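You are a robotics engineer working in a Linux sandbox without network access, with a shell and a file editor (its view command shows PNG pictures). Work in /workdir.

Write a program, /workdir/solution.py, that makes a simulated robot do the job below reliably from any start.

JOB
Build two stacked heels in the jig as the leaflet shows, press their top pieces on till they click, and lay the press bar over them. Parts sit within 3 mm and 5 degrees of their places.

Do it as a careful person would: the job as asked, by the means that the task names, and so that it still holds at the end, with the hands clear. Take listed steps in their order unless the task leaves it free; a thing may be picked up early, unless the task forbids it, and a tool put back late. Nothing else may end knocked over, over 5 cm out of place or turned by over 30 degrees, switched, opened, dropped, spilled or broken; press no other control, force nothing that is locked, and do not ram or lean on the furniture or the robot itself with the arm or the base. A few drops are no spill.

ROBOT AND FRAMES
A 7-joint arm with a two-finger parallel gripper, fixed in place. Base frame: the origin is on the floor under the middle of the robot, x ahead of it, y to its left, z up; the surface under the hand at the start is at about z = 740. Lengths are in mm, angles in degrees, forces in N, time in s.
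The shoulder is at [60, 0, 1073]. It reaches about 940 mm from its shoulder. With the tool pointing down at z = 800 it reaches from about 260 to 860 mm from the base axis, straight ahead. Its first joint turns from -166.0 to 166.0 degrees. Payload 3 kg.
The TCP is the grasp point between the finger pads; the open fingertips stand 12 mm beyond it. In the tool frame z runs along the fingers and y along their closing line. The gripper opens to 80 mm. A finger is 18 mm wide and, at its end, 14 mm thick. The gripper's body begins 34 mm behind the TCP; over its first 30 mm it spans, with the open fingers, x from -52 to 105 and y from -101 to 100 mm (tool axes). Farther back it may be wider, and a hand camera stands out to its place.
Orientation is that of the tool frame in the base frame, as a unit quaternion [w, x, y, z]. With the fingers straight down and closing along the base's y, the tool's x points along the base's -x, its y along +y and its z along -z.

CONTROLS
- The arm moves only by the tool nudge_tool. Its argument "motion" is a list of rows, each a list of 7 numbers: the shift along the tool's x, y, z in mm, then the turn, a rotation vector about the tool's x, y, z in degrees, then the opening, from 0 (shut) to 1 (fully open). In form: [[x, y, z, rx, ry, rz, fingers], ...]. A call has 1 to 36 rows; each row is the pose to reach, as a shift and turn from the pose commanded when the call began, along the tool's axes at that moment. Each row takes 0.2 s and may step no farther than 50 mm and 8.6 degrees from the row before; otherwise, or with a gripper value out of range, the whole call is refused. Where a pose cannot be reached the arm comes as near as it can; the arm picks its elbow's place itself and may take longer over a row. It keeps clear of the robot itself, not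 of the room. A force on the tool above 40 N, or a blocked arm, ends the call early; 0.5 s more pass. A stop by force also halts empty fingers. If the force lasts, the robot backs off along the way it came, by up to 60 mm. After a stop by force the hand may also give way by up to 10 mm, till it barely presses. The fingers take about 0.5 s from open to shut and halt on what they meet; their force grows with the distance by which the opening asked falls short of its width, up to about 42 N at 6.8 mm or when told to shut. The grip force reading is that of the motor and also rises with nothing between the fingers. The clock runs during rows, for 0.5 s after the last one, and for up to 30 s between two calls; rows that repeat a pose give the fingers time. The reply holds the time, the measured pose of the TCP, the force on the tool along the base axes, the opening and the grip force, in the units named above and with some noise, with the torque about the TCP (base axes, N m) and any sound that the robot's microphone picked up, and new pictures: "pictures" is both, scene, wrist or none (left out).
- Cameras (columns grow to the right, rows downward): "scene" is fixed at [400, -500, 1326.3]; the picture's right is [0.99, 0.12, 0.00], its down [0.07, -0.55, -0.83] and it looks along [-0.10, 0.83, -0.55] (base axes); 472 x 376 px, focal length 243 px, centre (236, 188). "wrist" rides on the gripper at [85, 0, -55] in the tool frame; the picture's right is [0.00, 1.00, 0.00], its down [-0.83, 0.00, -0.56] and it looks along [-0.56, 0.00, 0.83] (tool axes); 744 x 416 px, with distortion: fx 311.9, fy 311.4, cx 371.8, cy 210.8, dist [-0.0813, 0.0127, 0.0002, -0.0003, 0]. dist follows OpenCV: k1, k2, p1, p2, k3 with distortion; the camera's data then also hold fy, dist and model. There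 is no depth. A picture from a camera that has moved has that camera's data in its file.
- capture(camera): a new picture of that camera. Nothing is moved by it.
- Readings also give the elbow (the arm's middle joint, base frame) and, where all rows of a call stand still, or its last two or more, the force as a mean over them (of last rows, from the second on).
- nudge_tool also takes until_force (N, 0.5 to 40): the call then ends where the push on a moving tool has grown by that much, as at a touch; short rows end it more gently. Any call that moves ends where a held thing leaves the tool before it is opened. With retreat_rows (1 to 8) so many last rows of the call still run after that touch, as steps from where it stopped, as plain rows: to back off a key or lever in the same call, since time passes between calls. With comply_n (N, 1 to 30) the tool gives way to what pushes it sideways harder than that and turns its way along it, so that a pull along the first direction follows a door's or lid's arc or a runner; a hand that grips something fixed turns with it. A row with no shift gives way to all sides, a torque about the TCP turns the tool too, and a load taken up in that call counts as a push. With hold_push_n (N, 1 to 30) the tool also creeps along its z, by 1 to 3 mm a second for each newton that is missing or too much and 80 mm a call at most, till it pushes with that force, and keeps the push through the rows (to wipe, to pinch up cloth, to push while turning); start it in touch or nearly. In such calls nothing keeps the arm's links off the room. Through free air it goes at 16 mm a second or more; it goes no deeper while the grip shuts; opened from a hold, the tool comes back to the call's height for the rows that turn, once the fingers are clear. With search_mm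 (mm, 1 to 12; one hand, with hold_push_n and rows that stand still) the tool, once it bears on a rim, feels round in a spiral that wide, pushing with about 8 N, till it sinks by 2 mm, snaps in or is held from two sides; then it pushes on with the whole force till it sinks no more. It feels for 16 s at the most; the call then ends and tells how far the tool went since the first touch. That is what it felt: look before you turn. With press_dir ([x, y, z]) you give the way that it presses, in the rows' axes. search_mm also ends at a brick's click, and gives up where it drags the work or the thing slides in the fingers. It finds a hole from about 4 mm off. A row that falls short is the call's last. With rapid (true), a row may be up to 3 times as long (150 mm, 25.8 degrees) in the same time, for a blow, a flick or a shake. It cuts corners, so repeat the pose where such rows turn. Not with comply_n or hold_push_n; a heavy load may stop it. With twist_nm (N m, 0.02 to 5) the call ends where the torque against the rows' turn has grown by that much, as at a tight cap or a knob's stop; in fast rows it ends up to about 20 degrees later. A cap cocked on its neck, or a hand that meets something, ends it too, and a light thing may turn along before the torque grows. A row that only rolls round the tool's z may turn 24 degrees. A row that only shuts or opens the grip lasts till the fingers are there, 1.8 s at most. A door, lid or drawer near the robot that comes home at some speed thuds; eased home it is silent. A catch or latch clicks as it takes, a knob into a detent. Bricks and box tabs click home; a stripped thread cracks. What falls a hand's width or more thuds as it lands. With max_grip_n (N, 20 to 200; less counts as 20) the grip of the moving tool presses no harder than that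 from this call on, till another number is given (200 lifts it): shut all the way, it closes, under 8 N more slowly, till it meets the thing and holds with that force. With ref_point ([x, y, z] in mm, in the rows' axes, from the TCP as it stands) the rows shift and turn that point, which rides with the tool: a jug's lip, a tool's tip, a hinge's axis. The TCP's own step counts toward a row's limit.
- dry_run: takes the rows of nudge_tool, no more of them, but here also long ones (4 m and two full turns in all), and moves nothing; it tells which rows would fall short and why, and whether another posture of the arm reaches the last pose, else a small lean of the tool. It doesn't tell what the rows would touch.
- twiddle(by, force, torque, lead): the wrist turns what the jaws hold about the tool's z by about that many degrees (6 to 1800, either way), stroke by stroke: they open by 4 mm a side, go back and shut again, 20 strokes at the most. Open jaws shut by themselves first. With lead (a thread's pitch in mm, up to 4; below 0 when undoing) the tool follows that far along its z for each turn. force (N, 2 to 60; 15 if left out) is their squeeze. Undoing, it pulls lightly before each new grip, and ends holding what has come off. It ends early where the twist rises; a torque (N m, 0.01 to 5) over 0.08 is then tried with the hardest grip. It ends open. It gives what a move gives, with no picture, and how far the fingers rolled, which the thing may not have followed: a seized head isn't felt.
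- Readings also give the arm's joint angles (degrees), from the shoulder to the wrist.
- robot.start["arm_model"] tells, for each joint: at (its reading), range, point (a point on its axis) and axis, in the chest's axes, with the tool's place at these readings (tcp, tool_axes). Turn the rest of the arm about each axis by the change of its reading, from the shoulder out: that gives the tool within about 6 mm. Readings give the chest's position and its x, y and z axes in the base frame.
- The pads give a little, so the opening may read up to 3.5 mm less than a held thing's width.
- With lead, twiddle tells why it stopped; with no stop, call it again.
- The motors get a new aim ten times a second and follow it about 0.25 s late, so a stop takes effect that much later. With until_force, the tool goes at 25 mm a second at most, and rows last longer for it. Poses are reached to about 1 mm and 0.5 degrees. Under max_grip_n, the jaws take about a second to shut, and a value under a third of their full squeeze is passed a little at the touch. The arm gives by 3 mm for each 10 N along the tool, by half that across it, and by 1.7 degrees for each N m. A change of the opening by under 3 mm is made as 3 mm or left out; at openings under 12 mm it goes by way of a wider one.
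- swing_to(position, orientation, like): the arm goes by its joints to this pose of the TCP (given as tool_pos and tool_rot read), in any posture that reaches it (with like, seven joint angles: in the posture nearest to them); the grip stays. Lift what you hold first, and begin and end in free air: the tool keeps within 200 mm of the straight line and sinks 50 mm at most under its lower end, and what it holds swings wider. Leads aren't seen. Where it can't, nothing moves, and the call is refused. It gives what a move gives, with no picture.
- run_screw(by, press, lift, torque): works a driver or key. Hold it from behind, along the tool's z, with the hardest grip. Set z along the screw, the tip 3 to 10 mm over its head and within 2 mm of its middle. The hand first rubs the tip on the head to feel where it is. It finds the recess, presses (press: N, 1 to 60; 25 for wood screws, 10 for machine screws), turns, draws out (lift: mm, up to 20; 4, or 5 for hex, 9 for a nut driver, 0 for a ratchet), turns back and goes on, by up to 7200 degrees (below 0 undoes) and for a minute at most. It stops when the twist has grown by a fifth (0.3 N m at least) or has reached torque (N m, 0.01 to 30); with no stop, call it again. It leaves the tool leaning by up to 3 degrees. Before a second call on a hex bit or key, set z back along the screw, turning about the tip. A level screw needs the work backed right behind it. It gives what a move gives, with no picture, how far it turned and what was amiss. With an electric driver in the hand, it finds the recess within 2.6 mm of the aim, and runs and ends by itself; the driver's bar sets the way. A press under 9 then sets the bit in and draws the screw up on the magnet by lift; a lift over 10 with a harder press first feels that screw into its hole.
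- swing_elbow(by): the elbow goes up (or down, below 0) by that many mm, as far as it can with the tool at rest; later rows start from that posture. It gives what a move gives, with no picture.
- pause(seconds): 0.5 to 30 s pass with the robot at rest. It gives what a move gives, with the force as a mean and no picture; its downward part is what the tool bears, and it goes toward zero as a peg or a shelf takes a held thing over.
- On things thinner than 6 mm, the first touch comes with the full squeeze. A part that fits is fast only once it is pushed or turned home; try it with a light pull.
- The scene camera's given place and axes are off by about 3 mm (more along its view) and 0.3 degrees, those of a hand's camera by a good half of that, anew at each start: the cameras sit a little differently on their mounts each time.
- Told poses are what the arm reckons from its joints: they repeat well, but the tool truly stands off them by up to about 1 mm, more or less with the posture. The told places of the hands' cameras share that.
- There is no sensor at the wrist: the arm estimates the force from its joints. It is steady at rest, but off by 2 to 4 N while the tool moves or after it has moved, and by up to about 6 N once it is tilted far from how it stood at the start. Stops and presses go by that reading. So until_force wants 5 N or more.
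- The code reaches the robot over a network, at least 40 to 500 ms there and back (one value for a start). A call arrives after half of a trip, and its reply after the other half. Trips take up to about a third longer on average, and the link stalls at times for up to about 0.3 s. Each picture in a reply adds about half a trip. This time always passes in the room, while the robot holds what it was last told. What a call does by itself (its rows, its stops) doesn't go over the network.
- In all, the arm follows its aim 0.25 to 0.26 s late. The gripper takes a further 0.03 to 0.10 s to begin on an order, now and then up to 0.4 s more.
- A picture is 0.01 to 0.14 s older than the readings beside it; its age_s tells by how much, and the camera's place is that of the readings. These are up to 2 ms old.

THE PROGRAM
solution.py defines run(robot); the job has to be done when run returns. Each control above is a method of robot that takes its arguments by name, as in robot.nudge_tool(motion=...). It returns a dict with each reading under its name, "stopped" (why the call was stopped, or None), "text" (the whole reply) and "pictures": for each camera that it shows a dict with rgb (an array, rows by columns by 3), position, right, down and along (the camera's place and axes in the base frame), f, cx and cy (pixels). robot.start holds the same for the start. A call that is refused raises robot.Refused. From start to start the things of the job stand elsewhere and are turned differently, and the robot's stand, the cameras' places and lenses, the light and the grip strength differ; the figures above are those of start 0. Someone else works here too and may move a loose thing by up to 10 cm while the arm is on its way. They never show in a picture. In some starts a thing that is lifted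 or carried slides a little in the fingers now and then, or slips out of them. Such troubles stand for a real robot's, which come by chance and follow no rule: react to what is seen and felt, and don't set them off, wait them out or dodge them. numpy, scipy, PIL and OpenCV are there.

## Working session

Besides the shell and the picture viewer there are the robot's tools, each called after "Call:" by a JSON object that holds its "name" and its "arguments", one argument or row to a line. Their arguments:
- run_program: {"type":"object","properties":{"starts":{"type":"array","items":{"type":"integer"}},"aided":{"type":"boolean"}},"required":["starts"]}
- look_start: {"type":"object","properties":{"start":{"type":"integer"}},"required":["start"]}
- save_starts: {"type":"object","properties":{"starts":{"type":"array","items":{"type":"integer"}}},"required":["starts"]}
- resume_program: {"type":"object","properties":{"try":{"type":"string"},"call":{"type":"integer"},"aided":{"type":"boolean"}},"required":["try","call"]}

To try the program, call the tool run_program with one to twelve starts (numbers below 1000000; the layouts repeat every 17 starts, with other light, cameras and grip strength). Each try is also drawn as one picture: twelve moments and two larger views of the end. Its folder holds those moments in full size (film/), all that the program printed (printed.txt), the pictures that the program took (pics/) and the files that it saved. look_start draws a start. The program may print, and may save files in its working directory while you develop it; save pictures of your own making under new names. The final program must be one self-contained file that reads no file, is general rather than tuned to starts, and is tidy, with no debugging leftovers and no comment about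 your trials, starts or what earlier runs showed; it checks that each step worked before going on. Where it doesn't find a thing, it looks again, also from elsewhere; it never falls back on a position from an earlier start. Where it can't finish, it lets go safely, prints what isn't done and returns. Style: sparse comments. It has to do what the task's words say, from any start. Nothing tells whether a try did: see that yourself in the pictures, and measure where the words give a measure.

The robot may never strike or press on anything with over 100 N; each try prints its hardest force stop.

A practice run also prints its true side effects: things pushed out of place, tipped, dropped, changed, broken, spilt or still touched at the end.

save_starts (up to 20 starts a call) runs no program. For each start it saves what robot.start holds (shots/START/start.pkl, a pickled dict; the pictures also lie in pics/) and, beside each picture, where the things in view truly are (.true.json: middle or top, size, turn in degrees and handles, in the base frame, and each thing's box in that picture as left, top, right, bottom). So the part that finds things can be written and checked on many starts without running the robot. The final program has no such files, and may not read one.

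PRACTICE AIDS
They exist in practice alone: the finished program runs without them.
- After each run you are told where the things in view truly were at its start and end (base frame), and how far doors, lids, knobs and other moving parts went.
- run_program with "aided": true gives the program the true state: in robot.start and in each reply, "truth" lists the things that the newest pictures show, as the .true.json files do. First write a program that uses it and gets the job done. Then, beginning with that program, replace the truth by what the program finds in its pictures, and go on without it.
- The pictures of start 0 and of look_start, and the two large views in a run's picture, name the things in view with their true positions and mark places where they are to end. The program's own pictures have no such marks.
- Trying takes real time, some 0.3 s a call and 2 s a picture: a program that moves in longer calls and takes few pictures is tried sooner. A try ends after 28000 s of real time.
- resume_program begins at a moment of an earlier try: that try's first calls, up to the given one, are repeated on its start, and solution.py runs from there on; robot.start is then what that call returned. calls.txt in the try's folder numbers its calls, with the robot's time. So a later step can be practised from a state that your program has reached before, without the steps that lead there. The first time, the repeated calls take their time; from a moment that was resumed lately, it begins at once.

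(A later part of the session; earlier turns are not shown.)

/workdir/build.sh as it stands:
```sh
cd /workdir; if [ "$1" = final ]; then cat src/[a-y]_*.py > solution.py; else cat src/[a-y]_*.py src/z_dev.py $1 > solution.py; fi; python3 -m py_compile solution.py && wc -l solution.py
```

```bash
cd /workdir && cat src/c_arm.py src/d_site.py
```

```text
# ---------------------------------------------------------------- arm

class Arm:
    def __init__(self, robot):
        self.robot, self.mount, self.opening, self.clicks = robot, np.eye(4), FULL_GAP, 0
        self.note(robot.start)
        model, chest = robot.start["arm_model"], np.array(robot.start["chest position"])
        self.zero, self.limits = np.array(model["at"]), np.array(model["range"])
        self.pivots, self.axes = np.array(model["point"]) + chest, np.array(model["axis"])
        self.home = self.pose

    def note(self, reply):
        w, x, y, z = reply["tool_rot"]
        self.reply, self.pose = reply, shift(*reply["tool_pos"])
        self.pose[:3, :3] = Rotation.from_quat([x, y, z, w]).as_matrix()
        self.gap = reply["finger_gap"]
        self.clicks += "snap" in reply["text"] or "click" in reply["text"]

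    def order(self, control, **arguments):
        try:
            self.note(control(**arguments))
        except self.robot.Refused as refusal:
            raise Trouble(f"the robot refused a move: {refusal}") from refusal

    def move(self, *goals, step=40.0, settle=0, opening=None, **options):
        """Goes through the poses in rows of that step; tells whether it got to the end."""
        if opening is not None:
            self.opening = min(opening, FULL_GAP)
        poses, last = [], self.pose
        for goal in goals:
            way = between(last, goal)
            count = max(1, math.ceil(max(norm(way[:3]) / step, norm(way[3:]) / 7.5)))
            poses += [last @ offset(way * (i + 1) / count) for i in range(count)]
            last = goal
        poses += [last] * settle
        now, later = poses[:36], poses[36:]
        rows = [[float(value) for value in (*between(self.pose, pose), self.opening / FULL_GAP)] for pose in now]
        self.order(self.robot.nudge_tool, motion=rows, **options)
        if self.reply["stopped"] or "out of reach" in self.reply["text"]:
            return False
        return self.move(*later, step=step, **options) if later else True

    def jaws(self, opening):
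        self.move(settle=4, opening=opening)

    def look(self):
        self.move(settle=1, pictures="wrist")
        return View(self.reply["pictures"]["wrist"], self.pose, self.gap, self.mount)

    def raise_elbow(self):
        """Brings the elbow back over the hand, in steps so small that the tool stays put."""
        upright = self.posture(self.pose, 2)
        place = {"position": self.reply["tool_pos"], "orientation": self.reply["tool_rot"]}
        for allowed in (20, 10, 10, 10, 10) if upright is not None else ():
            joints = np.array(self.reply["joint angles"])
            off = abs(upright - joints).max()
            if off < allowed:
                break
            with contextlib.suppress(Trouble):
                self.order(self.robot.swing_to, **place, like=(joints + (upright - joints) * min(1, 22 / off)).tolist())

    def chain(self, joints):
        carried, pivots, axes = np.eye(4), [], []
        for pivot, axis, angle in zip(self.pivots, self.axes, joints - self.zero):
            pivots.append(apply(carried, pivot))
            axes.append(carried[:3, :3] @ axis)
            carried = carried @ shift(*pivot) @ turn(*axis * angle) @ shift(*-pivot)
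        return carried @ self.home, np.array(pivots), np.array(axes)

    def posture(self, goal, spare):
        """The joint angles for that tool pose with the elbow up, or None if it is out of reach."""
        if too_far(goal):
            return None
        joints = np.array([polar(goal[:3, 3])[1], 40, 0, 95, 0, 45, -twist(goal)], float)
        for _ in range(40):
            tool, pivots, axes = self.chain(joints)
            miss = between(tool, goal)
            if norm(miss) < 0.3:
                break
            miss = np.r_[tool[:3, :3] @ miss[:3], 200 * tool[:3, :3] @ np.radians(miss[3:])]
            rate = np.c_[np.cross(axes, tool[:3, 3] - pivots), 200 * axes]
            rate[2] = 0
            change = np.degrees(rate @ np.linalg.solve(rate.T @ rate + 50 * np.eye(6), miss))
            joints += change * min(1, 15 / abs(change).max())
        else:
            return None
        if np.any(joints < self.limits[:, 0] + spare) or np.any(joints > self.limits[:, 1] - spare):
            return None
        return joints

    def forearm(self, joints):
        _, pivots, axes = self.chain(joints)
        sheet = corners(np.arange(-260, 61, 8), np.arange(-62, 131, 8))
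        return pivots[5] + sheet @ axes[4:6] - [0, 0, 58]


def too_far(tool):
    to_flange = tool[:3, 3] - 207 * tool[:3, 2] - SHOULDER
    along = to_flange @ tool[:3, 2]
    return math.hypot(along, norm(to_flange - along * tool[:3, 2]) - 88) > 715.5


def within_reach(tool):
    inward = (SHOULDER - around(3, polar(tool[:3, 3])[1], 0))[:2]
    while too_far(tool):
        tool = shift(*inward) @ tool
    return tool


def twist(tool):
    """The hand's yaw from the outward direction, unwrapped to the wrist's range."""
    return wrap(heading(tool[:3, 1]) - 90 - polar(tool[:3, 3])[1], 45)


def sweep(start, goal):
    """Tool poses from start to goal, going round the robot and the way the wrist can turn."""
    ends = []
    for tool in (start, goal):
        radius, azimuth = polar(tool[:3, 3])
        upright = hand(tool[:3, 3], azimuth + twist(tool))
        ends.append(np.r_[radius, azimuth, tool[2, 3], twist(tool), between(upright, tool)[3:]])
    way = ends[1] - ends[0]
    length = math.hypot(way[0], math.radians(way[1]) * max(ends[0][0], ends[1][0]), way[2])
    count = 1 + int(max(length / 32, (abs(way[1] + way[3]) + norm(way[4:])) / 7.2))
    stops = np.linspace(*ends, count + 1)[1:]
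    return [within_reach(hand(around(*at[:3]), at[1] + at[3]) @ turn(*at[4:])) for at in stops]


def box_points(box, spacing, margin):
    bounds = [(min(span) - margin, max(span) + margin) for span in box]
    spans = [np.linspace(low, high, int((high - low) / spacing) + 2) for low, high in bounds]
    points = np.stack(np.meshgrid(*spans), -1).reshape(-1, 3)
    return points[np.any((points == points.min(0)) | (points == points.max(0)), 1)]


BODY = np.vstack([box_points(box, 7, 3) for box in (
    ((-21, 21), (-101, 101), (-60, -PALM)), ((-27, 27), (-102, 102), (-110, -60)),
    ((-52, -20), (-18, 18), (-84, -38)), ((75, 113), (-15, 15), (-86, -48)), ((25, 80), (-7, 7), (-100, -68)),
    ((-45, 45), (-100, 100), (-150, -106)), ((-48, 48), (-48, 48), (-215, -150)))])


@functools.lru_cache
def finger_points(gap, margin):
    points = np.vstack([box_points(box, 3.5, margin) for box in finger_boxes(gap)])
    return np.c_[np.clip(points[:, 0], -11, 11) * np.where(points[:, 2] > 5, 9 / (9 + margin), 1),
                 points[:, 1], np.minimum(points[:, 2], FINGERTIP)]


# ---------------------------------------------------------------- the bench and what stands on it

class Part:
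    def __init__(self, shape):
        self.shape, self.pose, self.range = shape, np.eye(4), math.inf
        self.placed = self.lost = False
        self.misses = []

    @property
    def middle(self):
        return apply(self.pose, self.shape.middle)

    def solids(self):
        return [apply(self.pose, solid) for solid in self.shape.solids]

    def cost(self, grip):
        """The grip's cost, raised for a leaning hand and for each miss from much the same pose."""
        tool = self.pose @ grip.tool
        misses = sum(sits_at(tool, miss, 5, 15) for miss in self.misses)
        return grip.cost + (180 - tilt(tool)) / 2 + 40 * abs(tool[2, 1]) + 60 * misses


class Site:
    """What is known of the bench, with its obstacles as a map of heights."""
    CELL, SIZE = 2.0, 1200

    def __init__(self, jig):
        self.jig, self.bench, self.parts, self.leaflet = jig, jig[2, 3], [], None
        axis = (np.arange(0, self.SIZE, 2) + 0.5 - self.SIZE // 2) * self.CELL
        self.plane = np.dstack([*np.meshgrid(axis, axis), np.full((len(axis),) * 2, self.bench)])
        self.bare, self.seen, self.known = np.zeros((3, len(axis), len(axis)), bool)
        self.free = np.zeros((self.SIZE,) * 2, bool)
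        self.fixed, self.clutter = np.full((2, self.SIZE, self.SIZE), self.bench, np.float32)
        posts = [corners((x - 5, x + 5), (-5, 5), (POST_TOP,)) for x in (-POST_X, POST_X)]
        bolts = [corners((x - 7, x + 7), (y - 7, y + 7), (PLATE_TOP,)) for x in (-133, 133) for y in (-47, 58)]
        for solid in (JIG_BASE, corners((-105, 105), (-34, 58), (PLATE_TOP,)), *posts, *bolts):
            self.stamp(self.fixed, apply(jig, solid))

    def home(self, shape, side):
        return self.jig @ shift(side * POCKET_X, 0, BASE_TOP + sum(kind.thick for kind in KINDS[:KINDS.index(shape)]))

    def cells(self, points):
        return np.clip(np.round(points[..., :2] / self.CELL).astype(np.int32) + self.SIZE // 2, 0, self.SIZE - 1)

    def at(self, layer, points):
        cells = self.cells(points)
        return layer[cells[..., 1], cells[..., 0]]

    def stamp(self, heights, solid):
        hull = cv2.convexHull(self.cells(solid))
        x, y, width, height = cv2.boundingRect(hull)
        inside = cv2.fillConvexPoly(np.zeros((height, width), np.uint8), hull - [x, y], 1)
        window = heights[y:y + height, x:x + width]
        np.maximum(window, inside * solid[:, 2].max(), out=window)

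    def heights(self, without=None):
        heights = np.maximum(self.fixed, self.clutter)
        for part in self.parts:
            if part is not without:
                for solid in part.solids():
                    self.stamp(heights, solid)
        return heights

    def clearance(self, heights, points):
        return np.min(points[:, 2] - self.at(heights, points))

    def map_bench(self, views):
        for view in views:
            pixels = view.project(self.plane)
            shown = view.shows(pixels) & (norm(self.plane - view.pose[:3, 3], axis=2) < 750)
            self.seen |= shown
            self.bare |= ndimage.binary_opening(shown & view.read(view.bench, pixels), iterations=2)
        self.leaflet = self.find_leaflet()

    def find_leaflet(self):
        """The pose of the leaflet's foot: a straight edge behind the jig, with bare bench before and beside it."""
        grid = np.dstack([*np.meshgrid(np.arange(-560, 560, 4), np.arange(100, 500, 4)), np.zeros((100, 280))])
        pattern = np.zeros((16, 115), np.float32)
        pattern[:4], pattern[4:, :5], pattern[4:, -5:], pattern[4:, 5:-5] = 1, 1, 1, -0.5
        bareness, results = 2 * np.float32(self.bare) - self.seen, []
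        for yaw in range(-20, 21):
            frame = self.jig @ turn(z=yaw)
            column, row = np.moveaxis(self.cells(apply(frame, grid)) // 2, 2, 0)
            score = cv2.matchTemplate(bareness[row, column], pattern, cv2.TM_CCORR)
            y, x = np.unravel_index(score.argmax(), score.shape)
            results.append((score.max() / abs(pattern).sum(), frame @ shift(*grid[y + 4, x + 57] - [0, 2, 0])))
        score, pose = max(results, key=lambda result: result[0])
        return pose if score > 0.7 else None

    def behind_leaflet(self, point):
        if self.leaflet is None:
            return False
        x, y, _ = apply(inv(self.leaflet), point)
        return y > 0 and abs(x) < 215

    def map_clutter(self):
        """Whatever hides the bench in all views and is no known thing counts as a tall obstacle."""
        self.clutter[:] = self.bench
        labels = ndimage.label(self.bare)[0]
        largest = labels == 1 + np.bincount(labels.ravel())[1:].argmax()
        hull = cv2.convexHull(np.argwhere(largest)[:, ::-1])
        top = self.seen & (cv2.fillConvexPoly(np.zeros(labels.shape, np.uint8), hull, 1) > 0)
        self.known |= ndimage.binary_dilation(self.at(self.heights(), self.plane) > self.bench + 1, iterations=3)
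        heights = 130.0 * ndimage.binary_opening(top & ~self.bare & ~self.known, np.ones((7, 7)))
        if self.leaflet is None:
            heights[apply(inv(self.jig), self.plane)[..., 1] > 130] *= 2
        else:
            x, y, _ = np.moveaxis(apply(inv(self.leaflet), self.plane), 2, 0)
            under = (abs(x) < 220) & (y > -12) & (y < 210)
            heights[under] = np.clip(16 + 1.65 * y[under], 0, 270)
        self.clutter[:] = self.bench + np.kron(heights, np.ones((2, 2)))
        self.free = np.kron(ndimage.binary_erosion(top, iterations=8), np.ones((2, 2))) > 0

    def observe(self, views):
        """Updates the loose parts from the views; returns those that they show."""
        fixtures = [apply(self.jig, JIG_BASE)] + [part.solids()[0] for part in self.parts if part.placed]
        fits = [fit for view in views for fit in find_parts(view, self.bench, view.cover(fixtures))]
        groups = []
        for fit in sorted(fits, key=lambda fit: fit.range / fit.support):
            if not self.behind_leaflet(fit.middle):
                same = [group for group in groups if norm(group[0].middle - fit.middle) < 15]
                (same[0] if same else groups).append(fit if same else [fit])
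        groups.sort(key=lambda group: -sum(fit.support for fit in group))
        found = []
        for shape in KINDS:
            old = [part for part in self.parts if part.shape is shape and not part.placed]
            new = [group[0] for group in groups if group[0].shape is shape][:len(old) + self.missing(shape)]
            gaps = np.reshape([norm(fit.middle - part.middle) for fit in new for part in old], (len(new), len(old)))
            pairs = dict(zip(*linear_sum_assignment(np.sqrt(gaps))))
            for i, fit in enumerate(new):
                part, gap = (old[pairs[i]], gaps[i, pairs[i]]) if i in pairs else (None, math.inf)
                if gap > 25 and self.missing(shape):
                    part = Part(shape)
                    self.parts.append(part)
                elif not part or (gap > 160 and not part.lost):
                    continue
                if part.lost or gap > 4 or fit.range < max(1.2 * part.range, 330):
                    self.update(part, fit)
                found.append(part)
        return found

    def update(self, part, fit):
        pose = true_side(fit)
        reversed_bar = part.shape is BAR and pose[:3, 0] @ self.jig[:3, 0] < 0
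        part.pose, part.range, part.lost = pose @ turn(z=180 * reversed_bar), fit.range, False

    def has_room(self, part, pose):
        """Whether the part could be there without being in the jig or in another part."""
        core = apply(pose, part.shape.solid * [0.7, 0.7, 1])
        return self.clearance(self.fixed, core) > -6 and all(
            norm(core.mean(0) - apply(other.pose, other.shape.solid * [0.7, 0.7, 1]).mean(0)) > 6
            for other in self.parts if other is not part)

    def lies_flat(self, shape, pose):
        return any(tilt(side) < 3 and abs(side[2, 3] - self.bench) < 2.5 for side in (pose, pose @ shape.flip))

    def twins(self, part):
        return [other.solids()[0] for other in self.parts if other.shape is part.shape and other is not part]

    def missing(self, shape):
        return (1 if shape is BAR else 2) - sum(part.shape is shape for part in self.parts)


# ---------------------------------------------------------------- grips

DETOUR = 100


class Grip:
    """The tool's pose in a part's frame. Only a final grip can fit the part; any other is a detour.

    With no width, the shut fingertips rest on the part to draw it along.
    """

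    def __init__(self, tool, width, cost, play=12.0, final=False):
        self.tool, self.final = tool, final
        self.width, self.opening = width, min(width + play, FULL_GAP)
        self.cost = cost + (12 - play) + (0 if final else DETOUR)


def tip_height(lean, above):
    return above + FINGERTIP * math.cos(math.radians(lean)) + 9 * abs(math.sin(math.radians(lean)))


def fitting_grips(shape, side):
    """Grips with which the hand clears the posts in the jig: jaws across it, the camera toward its middle."""
    yaw = 0 if side > 0 else 180
    if shape is SEAT:
        return [Grip(hand((-side * PIN_X, 0, PIN_TOP - PALM + 6), yaw), PIN_WIDTH, 0, final=True)]
    yaws = (0, 180) if shape is BAR else (yaw,)
    place = (0, shape.middle[1], tip_height(0, 2))
    return [Grip(hand(place, yaw), shape.length, 0, play, final=True) for yaw in yaws for play in (12, 6)]


LEANS = [0] + [way * lean for lean in (8, 16, 22, 27, 32, 37, 41, 45) for way in (1, -1)]
STEEP_LEANS = [-60, 60, -75, 75, -90, 90]


def rim_grips(shape):
    radius = shape.width / 2
    centre = np.array([0, shape.length - FLAT - radius])
    lines = [((x, shape.middle[1]), 0, shape.length, 2 * abs(x)) for x in (0, -4, 4)]
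    lines += [((0, centre[1] - y), 90, shape.width, abs(y - 6)) for y in (-2, 6, 16)]
    for x in (-radius, radius):
        to_corner = np.array([x, -FLAT]) - centre
        far = norm(to_corner) - 0.8
        place = centre + to_corner / norm(to_corner) * (far - radius) / 2
        lines.append((place, heading(to_corner) - 90, far + radius, 22))
    if shape is BAR:
        lines = [((x, 0), 0, shape.length, abs(x) / 2) for x in range(-90, 91, 30)]
    # skew of the jaws, their play, the fingertips' height over the part's underside, and what that costs
    manners = ((0, 12, 1.5, 0), (0, 6, 1.5, 0), (-9, 12, 1.5, 15), (9, 12, 1.5, 15), (0, 10, shape.thick - 3.1, 70))
    for line, half_turn, lean, manner in itertools.product(lines, (0, 180), LEANS + STEEP_LEANS, manners):
        (place, yaw, width, cost), (skew, play, above, extra) = line, manner
        tool = hand((*place, tip_height(lean, above)), yaw + half_turn + skew, lean)
        yield Grip(tool, width, cost + extra + 0.6 * abs(lean), play)


def pin_grips():
    lines = [(x, yaw, PIN_WIDTH, abs(yaw) / 10) for x in (-PIN_X, PIN_X) for yaw in range(-30, 31, 10)]
    lines.append((0, 90, 2 * PIN_X + PIN_WIDTH, 12))
    for (x, yaw, width, cost), half_turn, lean in itertools.product(lines, (0, 180), LEANS):
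        yield Grip(hand((x, 0, PIN_TOP - PALM + 7), yaw + half_turn, lean), width, cost + 0.6 * abs(lean))


def face_grips(shape):
    """Grips on both faces of a part that stands on edge."""
    for yaw, play, half_turn in itertools.product(range(0, 360, 15), (12, 6), (0, 180)):
        tool = level((0, shape.middle[1], shape.thick / 2), yaw) @ turn(x=90) @ turn(z=half_turn)
        yield Grip(tool @ shift(z=2 - shape.width / 2), shape.thick, 75, play)


def turning_grips():
    """Grips on an upturned top piece, best those from which it can be stood on a straight edge."""
    for grip in rim_grips(TOP):
        yield Grip(TOP.flip @ grip.tool, grip.width, grip.cost - DETOUR + 30)
    lines = ((0, 9), -90, TOP.width, 0), ((-8, 1), 0, TOP.length, 5), ((8, 1), 180, TOP.length, 5)
    for place, yaw, width, cost in lines:
        yield Grip(TOP.flip @ hand((*place, tip_height(28, 1.5)), yaw, 28), width, cost)


def touches(shape):
    for yaw, lean in itertools.product(range(0, 360, 15), LEANS):
        tips = hand(shape.middle + [0, 16 * (shape is SEAT), 0], yaw, lean)
        yield Grip(tips @ shift(-9 * np.sign(lean), 0, -FINGERTIP), 0, 45 + 0.6 * abs(lean), 0)


def tipping_touches():
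    """Touches on the bar when it stands on a long side; drawn across, it falls flat."""
    for roll, yaw, x in itertools.product((90, -90), (90, -90), (0, -60, 60)):
        tips = shift(x, 0, BAR.thick / 2) @ turn(x=roll) @ hand((0, 0, BAR.length / 2), yaw, 27)
        yield Grip(tips @ shift(-9, 0, -FINGERTIP), 0, 45 + abs(x) / 2, 0)


@functools.cache
def fetching_grips(shape):
    """All other grips, to bring a part out of a tight or far place or to right it."""
    grips = [*rim_grips(shape), *touches(shape)]
    if shape is SEAT:
        grips += pin_grips()
    elif shape is BAR:
        grips += tipping_touches()
    else:
        grips += face_grips(shape)
    if shape is TOP:
        grips += turning_grips()

    def clears_palm(grip):
        x, _, z = apply(inv(grip.tool), np.vstack([shape.filled, *shape.solids])).T
        return not np.any((z < 2 - PALM) & (x > -55) & (x < 115))

    return [grip for grip in grips if clears_palm(grip)]


def drawn_off(tool, distance):
    """The tool moved upward along its pads."""
    return shift(*distance * (np.array([0, 0, 1]) - tool[2, 1] * tool[:3, 1])) @ tool


def probes(shape):
    """Sideways offsets at which to try starting a part, in turn."""
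    if shape is SEAT:
        return (0, -0.7), (0, -1.2), (0.7, -0.7), (-0.7, -0.7), (0, 0), (1.2, -1.2), (-1.2, -1.2), (0, 0.6)
    if shape is BAR:
        return (0, 0), (3, 0), (-3, 0)
    return (0, 0), (0, 0), (1.5, 0), (-1.5, 0), (0, 1.2), (0, -1.2)
```

```bash
cd /workdir && cat src/a_geom.py src/z_dev.py dv.py; cat runs/032_start301/printed.txt; tail -30 runs/032_start301/calls.txt | cut -c1-160; wc -l runs/032_start301/calls.txt
```

```text
"""Build two stacked heels in the jig and lay the press bar over them.

Millimetres, degrees and newtons; poses are 4 x 4 matrices. A part's frame sits on its
underside, midway between its holes or pins, with x through them and y toward the round
end. The jig's frame sits on the bench, midway between the posts.
"""
import contextlib
import functools
import itertools
import math

import cv2
import numpy as np
from numpy.linalg import inv, norm
from scipy import ndimage
from scipy.optimize import least_squares, linear_sum_assignment
from scipy.spatial.transform import Rotation

BENCH = 740.0
FLAT, PIN_X, PIN_WIDTH, PIN_TOP = 17.9, 9.0, 5.0, 66.0
BASE_TOP, PLATE_TOP, POCKET_X, POST_X, POST_TOP = 12.0, 16.0, 58.0, 125.0, 111.0
SHOULDER = np.array([60.0, 0.0, 1073.0])
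FULL_GAP, FINGERTIP, PALM = 80.0, 12.0, 34.0


class Trouble(Exception):
    """A step did not work."""


# ---------------------------------------------------------------- geometry

def shift(x=0.0, y=0.0, z=0.0):
    pose = np.eye(4)
    pose[:3, 3] = x, y, z
    return pose


def turn(x=0.0, y=0.0, z=0.0):
    pose = np.eye(4)
    pose[:3, :3] = cv2.Rodrigues(np.radians([x, y, z]))[0]
    return pose


def offset(six):
    return shift(*six[:3]) @ turn(*six[3:])


def between(a, b):
    """Shift and rotation vector from pose a to pose b, in a's axes."""
    step = inv(a) @ b
    return np.r_[step[:3, 3], Rotation.from_matrix(step[:3, :3]).as_rotvec(degrees=True)]


def sits_at(pose, home, distance=2.8, angle=4.5):
    miss = between(home, pose)
    return norm(miss[:3]) < distance and norm(miss[3:]) < angle


def apply(pose, points):
    return np.asarray(points, float) @ pose[:3, :3].T + pose[:3, 3]


def wrap(angle, middle=0.0):
    return (angle - middle + 180) % 360 - 180 + middle


def heading(vector):
    return math.degrees(math.atan2(vector[1], vector[0]))


def tilt(pose):
    return math.degrees(math.acos(np.clip(pose[2, 2], -1, 1)))


def level(place, yaw):
    return shift(*place) @ turn(z=yaw)


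def at_height(pose, z):
    return shift(z=z - pose[2, 3]) @ pose


def polar(place):
    away = place[:2] - SHOULDER[:2]
    return norm(away), heading(away)


def around(radius, azimuth, z):
    angle = math.radians(azimuth)
    return np.array([SHOULDER[0] + radius * math.cos(angle), SHOULDER[1] + radius * math.sin(angle), z])


def hand(place, yaw, lean=0.0):
    """Tool pointing down, its camera looking along yaw and its tips leaning that way."""
    return level(place, yaw) @ turn(y=180 - lean)


def corners(*spans):
    return np.array(list(itertools.product(*spans)), float)


def disc(size):
    return cv2.getStructuringElement(cv2.MORPH_ELLIPSE, (size, size))


# ---------------------------------------------------------------- models

def straight(a, b, count, trim=3.0):
    """Outline points with outward normals along a counter-clockwise side."""
    a, b = np.array(a, float), np.array(b, float)
    way = (b - a) / norm(b - a)
    return np.c_[np.linspace(a + trim * way, b - trim * way, count), np.tile([way[1], -way[0]], (count, 1))]


def arc(middle, radius, sweep, count):
    angle = np.radians(sweep * (np.arange(count) + 0.5) / count)
    normal = np.c_[np.cos(angle), np.sin(angle)]
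    return np.c_[middle + radius * normal, normal]


def dee(width, length, flat=FLAT):
    x, y = width / 2, length - flat - width / 2
    return np.vstack([straight((-x, -flat), (x, -flat), 16), straight((x, -flat), (x, y + 2), 8),
                      arc((0, y), x, 180, 26), straight((-x, y + 2), (-x, -flat), 8)])


def oblong(x, front, back, long_count, short_count):
    return np.vstack([straight((-x, front), (x, front), long_count), straight((x, front), (x, back), short_count),
                      straight((x, back), (-x, back), long_count), straight((-x, back), (-x, front), short_count)])


def cutouts(outline, x):
    inward = outline * [1, 1, -1, -1]
    return np.vstack([inward - [x, 0, 0, 0], inward + [x, 0, 0, 0]])


def rim(outline, z, darker):
    """Edge rows: point, normal, and whether the picture must get darker along the normal."""
    ones = np.ones(len(outline))
    return np.c_[outline[:, :2], z * ones, outline[:, 2:], 0 * ones, darker * ones]


class Shape:
    """A flat part. Its colour is log red/blue, log green/blue and log green, less the bench's."""

    def __init__(self, name, width, length, thick, colour, bevels, outline=None, holes=None, pins=()):
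        self.name, self.width, self.length, self.thick = name, width, length, thick
        self.flip = shift(z=thick) @ turn(y=180)
        self.colour, self.foot, self.brow = np.array(colour), bevels[0], thick - bevels[1]
        self.outline = dee(width, length) if outline is None else outline
        self.holes = np.zeros((0, 4)) if holes is None else holes
        front = self.outline[:, 1].min()
        self.middle = np.array([0, front + length / 2, thick])
        ring = np.vstack([self.outline[:, :2], [[-width / 2, front], [width / 2, front]]])
        self.solid = np.vstack([np.c_[ring, np.full(len(ring), z)] for z in (0, thick)])
        self.solids = [self.solid] + [corners((x - 3, x + 3), (-3, 3), (thick, PIN_TOP)) for x in pins]
        self.filled = np.vstack([self.solid * [scale, scale, 1] for scale in (1, 0.5)])
        self.search = (18, np.arange(0, 360, 6)) if outline is None else (100, np.arange(0, 180, 1.5))

    def edges(self, eye, focal):
        """The edges that show from that point of the part's frame."""
        if eye[2] < 0:
            edges = self.edges(eye * [1, 1, -1] + [0, 0, self.thick], focal)
            edges[:, 2] = self.thick - edges[:, 2]
            return edges
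        sight = eye - np.c_[self.outline[:, :2], np.full(len(self.outline), self.thick)]
        wall = focal * self.thick * np.sum(sight[:, :2] * self.outline[:, 2:], 1) / np.sum(sight ** 2, 1)
        if len(self.holes):
            top, foot = np.full(len(wall), True), (wall > 5) & (self is not PLATE)
        else:
            top, foot = (wall <= 0) | (wall > 5), wall > 0
        darker = (wall > 1.5) | (self is PLATE)
        return np.vstack([rim(self.outline[top], self.brow, darker[top]),
                          rim(self.outline[foot], self.foot, False), rim(self.holes, self.thick, True)])


def lift(name, width, colour):
    holes = cutouts(arc((0, 0), 2.9, 360, 10), PIN_X)
    return Shape(name + " lift", width, width + 1.9, 9.0, colour, (1.1, 0), holes=holes)


SEAT = Shape("heel seat", 58.0, 60.0, 14.0, (0.46, 0.21, -0.33), (1.3, 0.7), pins=(-PIN_X, PIN_X))
LIFTS = [lift("brown", 54.8, (1.04, 0.45, -0.48)), lift("tan", 51.3, (0.84, 0.46, 0.21)),
         lift("red", 47.8, (1.33, 0.23, -0.77)), lift("cream", 44.3, (0.57, 0.30, 0.38)),
         lift("green", 40.8, (0.35, 0.51, -0.25))]
TOP = Shape("top piece", 37.5, 38.7, 10.0, (0.35, 0.13, -0.86), (0.75, 0))
BAR = Shape("press bar", 280.0, 26.0, 16.0, (1.8, 1.35, 0.18), (1.1, 0), oblong(140, -13, 13, 28, 10),
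            cutouts(arc((0, 0), 4.7, 360, 12), POST_X))
PLATE = Shape("jig", 210.0, 92.0, PLATE_TOP, (0.38, 0.15, 0.1), (0, 0), oblong(105, -34.1, 57.8, 40, 18),
              cutouts(dee(59.2, 61.4, 19), POCKET_X))
LAYERS = [SEAT, *LIFTS, TOP]
KINDS = [*LAYERS, BAR]
JIG_BASE = corners((-145, 145), (-59, 70), (0, BASE_TOP))
BACKDROP = [(0, 0, 0), (0, 0, -0.5), (0.27, 0.09, -0.3), (0.36, 0.14, 0.2)]


def finger_boxes(gap):
    inner = gap / 2
    return [box for side in (-1, 1) for box in (
        ((-9, 9), (side * inner, side * (inner + 14)), (-9, FINGERTIP)),
        ((-10, 10), (side * (inner + 7), side * (inner + 21)), (-16, -5)),
        ((-11, 11), (side * (inner + 11), side * (inner + 28)), (-PALM, -14)))]




# ======== DEV ========
import pickle as _pk, time as _tm, traceback as _tb, builtins as _bi
np.set_printoptions(precision=2, suppress=True, linewidth=220)
_LOG = open('log.txt', 'w'); _N = [0]; _EV = []; _JOB = []; _CUR = [SEAT]
def _log(*a): _bi.print(*a, file=_LOG, flush=True)
_CNT = {}
def print(*a):
    _log('PRINT', *a); s = ' '.join(map(str, a)); _CNT[s[:22]] = _CNT.get(s[:22], 0) + 1
    if _CNT[s[:22]] < 3: _EV.append(f'[{_N[0]}] ' + (s[:60] if s.startswith('Not fitted') else s))
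def _p(T): return np.r_[T[:3, 3], heading(T[:, 0]), tilt(T)]
class _Proxy:
    def __init__(s, r): s._r = r; s.start = r.start; s.Refused = r.Refused
    def __getattr__(s, name):
        def f(**kw):
            _N[0] += 1
            r = getattr(s._r, name)(**kw)
            m = kw.get('motion')
            known = ('clock', 'tool_', 'contact_force', 'mean force', 'moment', 'finger_gap', 'grasp_force', 'joint', 'elbow', 'chest', 'stops so far', 'pictures')
            extra = ' | '.join(l[:150] for l in r['text'].split('\n') if not l.startswith(known))
            extra = extra.replace('the force on the tool changed by as much as was asked', 'TOUCH').split('; the commanded pose')[0] + (' CLICK' if 'click' in r['text'] else '') + (' THUD' if 'thud' in r['text'] else '')
            _log(f' {_N[0]} t={r.get("clock")}', name if not m else f'{len(m)}x{np.round(m[-1], 1).tolist()}', {k: v for k, v in kw.items() if k != 'motion'} or '', '->', r.get('tool_pos'), 'F', r.get('contact_force'), 'g', r.get('finger_gap'), 'q', [int(x) for x in r.get('joint angles', [])], extra)
            if r.get('truth') and r['pictures'] and _JOB[0].site:
                for t in r['truth']:
                    c = np.array(t.get('centre', (0, 0, 0)))
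                    if c[2] > 750 and t['name'] != 'leaflet' and norm(c[:2] - _JOB[0].arm.pose[:2, 3]) < 60 and t['foot_top_z'][0] > 741 and abs(t['size'][0] - _CUR[0].width) < 1.5: _log('      truth', t['name'], t['size'][0], apply(inv(_JOB[0].site.jig), c), 'yaw', wrap(t['yaw'] - heading(_JOB[0].site.jig[:, 0])).__round__(1), 'tilt', t['tilt'], t['foot_top_z'])
            if 'left the tool' in r['text']: print('SLIP', _JOB[0].part.shape.name, apply(inv(_JOB[0].site.jig), r['tool_pos']).round())
            for k, pic in r['pictures'].items():
                j = _JOB[0]
                _pk.dump({'pic': {**pic, 'rgb': cv2.imencode('.png', pic['rgb'])[1]}, 'last': {k: v for k, v in r.items() if k != 'pictures'}, 'mount': j.arm.mount, 'jig': j.site.jig if j.site else None,
                          'parts': [(p.shape.name, p.pose, p.placed) for p in j.site.parts] if j.site else [], 'held': (j.part.shape.name, j.in_hand) if j.part else None}, open(f'v{_N[0]:04d}{k[0]}.pkl', 'wb'))
            return r
        return f
def _wrap(cls, name, after=None, before=None):
    f = getattr(cls, name)
    def g(self, *a, **k):
        if before: _log(name.upper(), before(self, *a, **k))
        t = _tm.time()
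        try: r = f(self, *a, **k)
        except Trouble as e:
            if not hasattr(e, 'logged') and not (_EV and 'SLIP' in _EV[-1]): print('trouble:', e)
            e.logged = 1
            raise
        if after: _log(name.upper() + ' =', after(self, r, *a), f'({_tm.time() - t:.1f}s)')
        return r
    setattr(cls, name, g)
_fi = Fit.__init__
def _fit(self, view, shape, guess, *a, **k):
    _fi(self, view, shape, guess, *a, **k)
    who = _tb.extract_stack(limit=2)[0].name
    if who not in ('find_parts', 'calibrate', 'loose_fits') and (who != 'check_hold' or len(a) < 2 or self.support > .6): _log('   fit', who, shape.name, 'chg', self.change, f'sup {self.support:.2f} seen {self.seen:.2f}')
Fit.__init__ = _fit
def _gs(r): return r and ('cost', round(r.cost, 1), 'w', round(r.width, 1), r.tool[:3, 3], round(heading(r.tool[:, 1]) - 90), 'lean', round(180 - tilt(r.tool)))
def _pj(T): return _p(inv(_JOB[0].site.jig) @ T).round().astype(int).tolist()
_wrap(Job, 'fit_part', before=lambda s, sh, side: (_CUR.insert(0, sh), sh.name, side)[1:])
_wrap(Job, 'locate_jig', after=lambda s, r: (_p(s.site.jig), between(np.eye(4), s.arm.mount)))
_wrap(Job, 'survey', after=lambda s, r, *a: ('; '.join(f'{p.shape.name} {p.middle[:2].round()} {heading(p.pose[:, 0]):.0f}' for p in s.site.parts), len(s.site.parts) == 15 or print('SURVEY has', len(s.site.parts)), s.site.leaflet is None and print('NO LEAFLET'),
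    cv2.imwrite('map.png', np.dstack([np.clip((s.site.heights() - s.site.bench) * 4, 0, 255), np.clip(s.site.heights() - s.site.bench, 0, 255), s.site.free * 60])[100:1150, 450:][::-1].astype(np.uint8))))
_wrap(Job, 'approach', after=lambda s, r, part, *a: (part.shape.name, _p(part.pose), _gs(r)))
_wrap(Job, 'search', after=lambda s, r, part: s.site.lies_flat(part.shape, part.pose) or print('stray', _pj(part.pose)))
for _n in ('take', 'insert', 'park', 'recover'): _wrap(Job, _n)
_wrap(Job, 'inspect', after=lambda s, r, part, spot: (apply(inv(s.site.jig), spot), r, _pj(part.pose), r or print('nospot')))
_wrap(Job, 'draw', before=lambda *a: print('DRAW'))
_wrap(Job, 'press', before=lambda *a: print('PRESS'))
_wrap(Job, 'parking_place', after=lambda s, r, *a: (_p(r), _p(r @ s.in_hand)))
_ch = Job.check_hold
def _chk(s):
    a = s.in_hand; _ch(s); d = between(a, s.in_hand)
    if norm(d[:3]) > 1.5 or norm(d[3:5]) > 2: print('slide', s.part.shape.name[:4], d.round().astype(int).tolist())
Job.check_hold = _chk
_rs = Job.rise
def _rise(s, *a):
    if a == (12, 5): print('blocked', s.part.shape.name[:4])
    return _rs(s, *a)
Job.rise = _rise
_ji = Job.__init__
def _job(self, r): _JOB.append(self); _ji(self, r)
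Job.__init__ = _job
_run = run
def run(robot):
    t = _tm.process_time()
    try: _run(_Proxy(robot))
    except Exception: print(_tb.format_exc()[-900:])
    _bi.print(' '.join(_EV).replace('trouble: the ', '!').replace(', ', ',').replace('Both heels are built and the press bar lies on them.', 'OK')[:900], f'clicks {_JOB[0].arm.clicks} cpu {_tm.process_time() - t:.0f}s')
import glob,pickle,time,sys,os
from mont import mont
for f in sorted(glob.glob('/workdir/src/[a-y]_*.py')): exec(compile(open(f).read(),f,'exec'))
np.set_printoptions(precision=2,suppress=True,linewidth=200)
def toolof(r):
    T=shift(*r['tool_pos']);q=r['tool_rot'];T[:3,:3]=Rotation.from_quat([*q[1:],q[0]]).as_matrix();return T
def draw(view,fits,S=2,im=None):
    im=cv2.resize(view.image[...,::-1].clip(0,255).astype(np.uint8),None,fx=S,fy=S,interpolation=cv2.INTER_CUBIC)
    for sh,T in fits:
        for u in view.project(apply(T,view.edges(sh,T)[:,:3])): cv2.circle(im,tuple(int(x) for x in np.round(((u+.5)*S-.5)*16)),20,(255,0,255),-1,cv2.LINE_AA,4)
    return im
SZ={58:SEAT,55:LIFTS[0],52:LIFTS[1],48:LIFTS[2],44:LIFTS[3],41:LIFTS[4],38:TOP,280:BAR}
BY={k.name:k for k in KINDS+[PLATE]}
def lv(run,n):
    d=pickle.load(open(glob.glob(f'/workdir/runs/{run}/v{n:04d}w.pkl')[0],'rb'));d['pic']['rgb']=cv2.imdecode(d['pic']['rgb'],1)
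    return View(d['pic'],toolof(d['last']),d['last']['finger_gap'],d['mount']),d
def nums(run): return sorted(int(os.path.basename(f)[1:5]) for f in glob.glob(f'/workdir/runs/{run}/v*w.pkl'))
def rn(r): return os.path.basename(sorted(glob.glob(f'/workdir/runs/{r}'))[0])
def mkjob(run,n):
    n=[k for k in nums(run) if k>=n][0]
    class R: start=pickle.load(open('/workdir/shots/0/start.pkl','rb')) if os.path.exists('/workdir/shots/0') else pickle.load(open(glob.glob('/workdir/shots/*/start.pkl')[0],'rb'))
    j=Job(R); v,d=lv(run,n); j.site=Site(d['jig']); j.arm.mount=d['mount']; j.arm.pose=v.tool
    vs=[x[0] for x in (lv(run,k) for k in nums(run)[:22]) if x[1]['jig'] is not None][:10]
    j.site.map_bench(vs); j.site.observe(vs); j.site.map_clutter(); j.first=j.site.parts; j.site.parts=[]
    for nm,T,pl in d['parts']:
        p=Part(BY[nm]); p.pose=T; p.range=200; p.placed=pl; j.site.parts.append(p)
    return j
Setback with a tan lift: the jaws missed the tan lift.
Setback with a tan lift: the hand cannot get at the tan lift.
Setback with a tan lift: the hand cannot get at the tan lift.
Setback with a tan lift: the hand cannot get at the tan lift.
Setback with a tan lift: the hand cannot get at the tan lift.
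Setback with a tan lift: the hand cannot get at the tan lift.
Setback with a tan lift: the hand cannot get at the tan lift.
Setback with a tan lift: the hand cannot get at the tan lift.
Setback with a tan lift: the hand cannot get at the tan lift.
Setback with a tan lift: the hand cannot get at the tan lift.
Setback with a tan lift: the hand cannot get at the tan lift.
Setback with a tan lift: the hand cannot get at the tan lift.
Setback with a tan lift: the hand cannot get at the tan lift.
Setback with a tan lift: the hand cannot get at the tan lift.
Setback with a tan lift: the hand cannot get at the tan lift.
Setback with a tan lift: the hand cannot get at the tan lift.
Stopped: the hand cannot get at the tan lift.
Not fitted: left tan lift, right tan lift, left red lift, right red lift, left cream lift, right cream lift, left green lift, right green lift, left top piece, right top piece, press bar
239 479.5 s nudge_tool
240 481.2 s nudge_tool
241 482.1 s nudge_tool
242 483.7 s nudge_tool
243 484.6 s nudge_tool
244 486.4 s nudge_tool
245 487.3 s nudge_tool
246 489.7 s nudge_tool
247 491.4 s nudge_tool
248 492.3 s nudge_tool
249 494.1 s nudge_tool
250 494.9 s nudge_tool
251 496.8 s nudge_tool
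252 497.7 s nudge_tool
253 505.8 s nudge_tool
254 507.2 s swing_to
255 508.5 s swing_to
256 509.8 s swing_to
257 510.7 s nudge_tool
258 512.2 s nudge_tool
259 519.3 s nudge_tool
260 520.9 s swing_to
261 522.4 s swing_to
262 523.7 s swing_to
263 524.6 s nudge_tool
264 526.2 s nudge_tool
265 527.1 s nudge_tool
266 528.9 s nudge_tool
267 529.8 s nudge_tool
268 532.5 s nudge_tool
268 runs/032_start301/calls.txt
```

View /workdir/runs/032_start301/film.png

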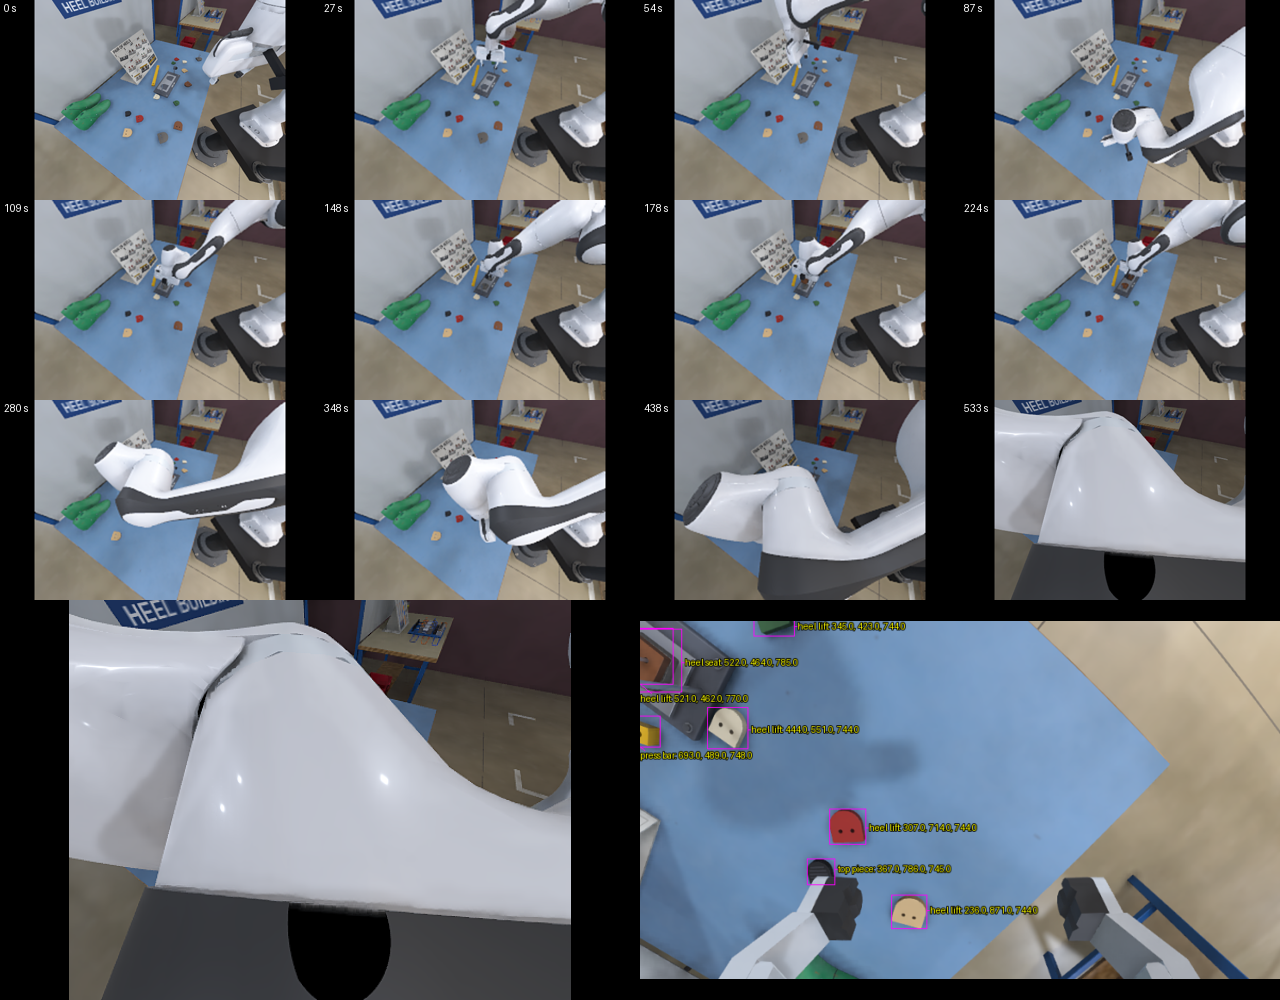

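```bash
cd /workdir && cp solution.py final_v4.py && sh build.sh && cat t12.py
```

```text
1465 solution.py
from dv import *
j=mkjob('026_start14',1141)
part=[p for p in j.site.parts if p.shape is BAR][0]
t=time.time(); g=next(j.grips(part,0)); print(g.width,g.cost,between(j.site.jig,part.pose@g.tool),time.time()-t)
print(j.site.jig[:3,:3].T@j.drawing_way(part,g,j.site.heights(part))[:3,3])
```

Call:
{"name": "run_program", "arguments": {
  "starts": [301]
}}

```text
start 301: the program ran to its end; ended at 811 s after 379 calls; force stops 0; side effects: none; picture: runs/033_start301/film.png
truly, at the start (base frame, mm): heel seat middle [143.0, 599.0, 773.0], turned -179.0 degrees; heel lift middle [183.0, 482.0, 744.0], turned -123.0 degrees; heel lift middle [235.0, 802.0, 744.0], turned 159.0 degrees; heel lift middle [307.0, 714.0, 744.0], turned 178.0 degrees; heel lift middle [444.0, 551.0, 744.0], turned 137.0 degrees; heel lift middle [345.0, 423.0, 744.0], turned -172.0 degrees; heel seat middle [796.0, -44.0, 773.0], turned 175.0 degrees; heel lift middle [493.0, 255.0, 744.0], turned 16.0 degrees; heel lift middle [673.0, 199.0, 744.0], turned -76.0 degrees; heel lift middle [873.0, 199.0, 744.0], turned 21.0 degrees; heel lift middle [801.0, 131.0, 744.0], turned 160.0 degrees; heel lift middle [818.0, 258.0, 744.0], turned 34.0 degrees; press bar middle [693.0, 489.0, 748.0], turned -26.0 degrees; top piece middle [367.0, 786.0, 745.0], turned 177.0 degrees; top piece middle [734.0, 267.0, 745.0], turned 152.0 degrees
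truly, at the end (base frame, mm): heel seat middle [522.0, 464.0, 785.0], turned -46.0 degrees; heel lift middle [521.0, 463.0, 770.0], turned -45.0 degrees; heel lift middle [520.0, 462.0, 779.0], turned -46.0 degrees; heel lift middle [518.0, 461.0, 788.0], turned -45.0 degrees; heel lift middle [517.0, 459.0, 797.0], turned -45.0 degrees; heel lift middle [516.0, 458.0, 806.0], turned -46.0 degrees; heel seat middle [605.0, 382.0, 785.0], turned -44.0 degrees; heel lift middle [604.0, 380.0, 770.0], turned -46.0 degrees; heel lift middle [603.0, 379.0, 779.0], turned -45.0 degrees; heel lift middle [602.0, 378.0, 788.0], turned -45.0 degrees; heel lift middle [601.0, 377.0, 797.0], turned -45.0 degrees; heel lift middle [599.0, 376.0, 806.0], turned -44.0 degrees; press bar middle [555.0, 414.0, 830.0], turned -45.0 degrees; top piece middle [515.0, 456.0, 817.0], turned -45.0 degrees; top piece middle [598.0, 374.0, 817.0], turned -45.0 degrees; leaflet middle [842.0, 609.0, 873.0], turned -41.0 degrees
[379] OK clicks 2 cpu 21s
```

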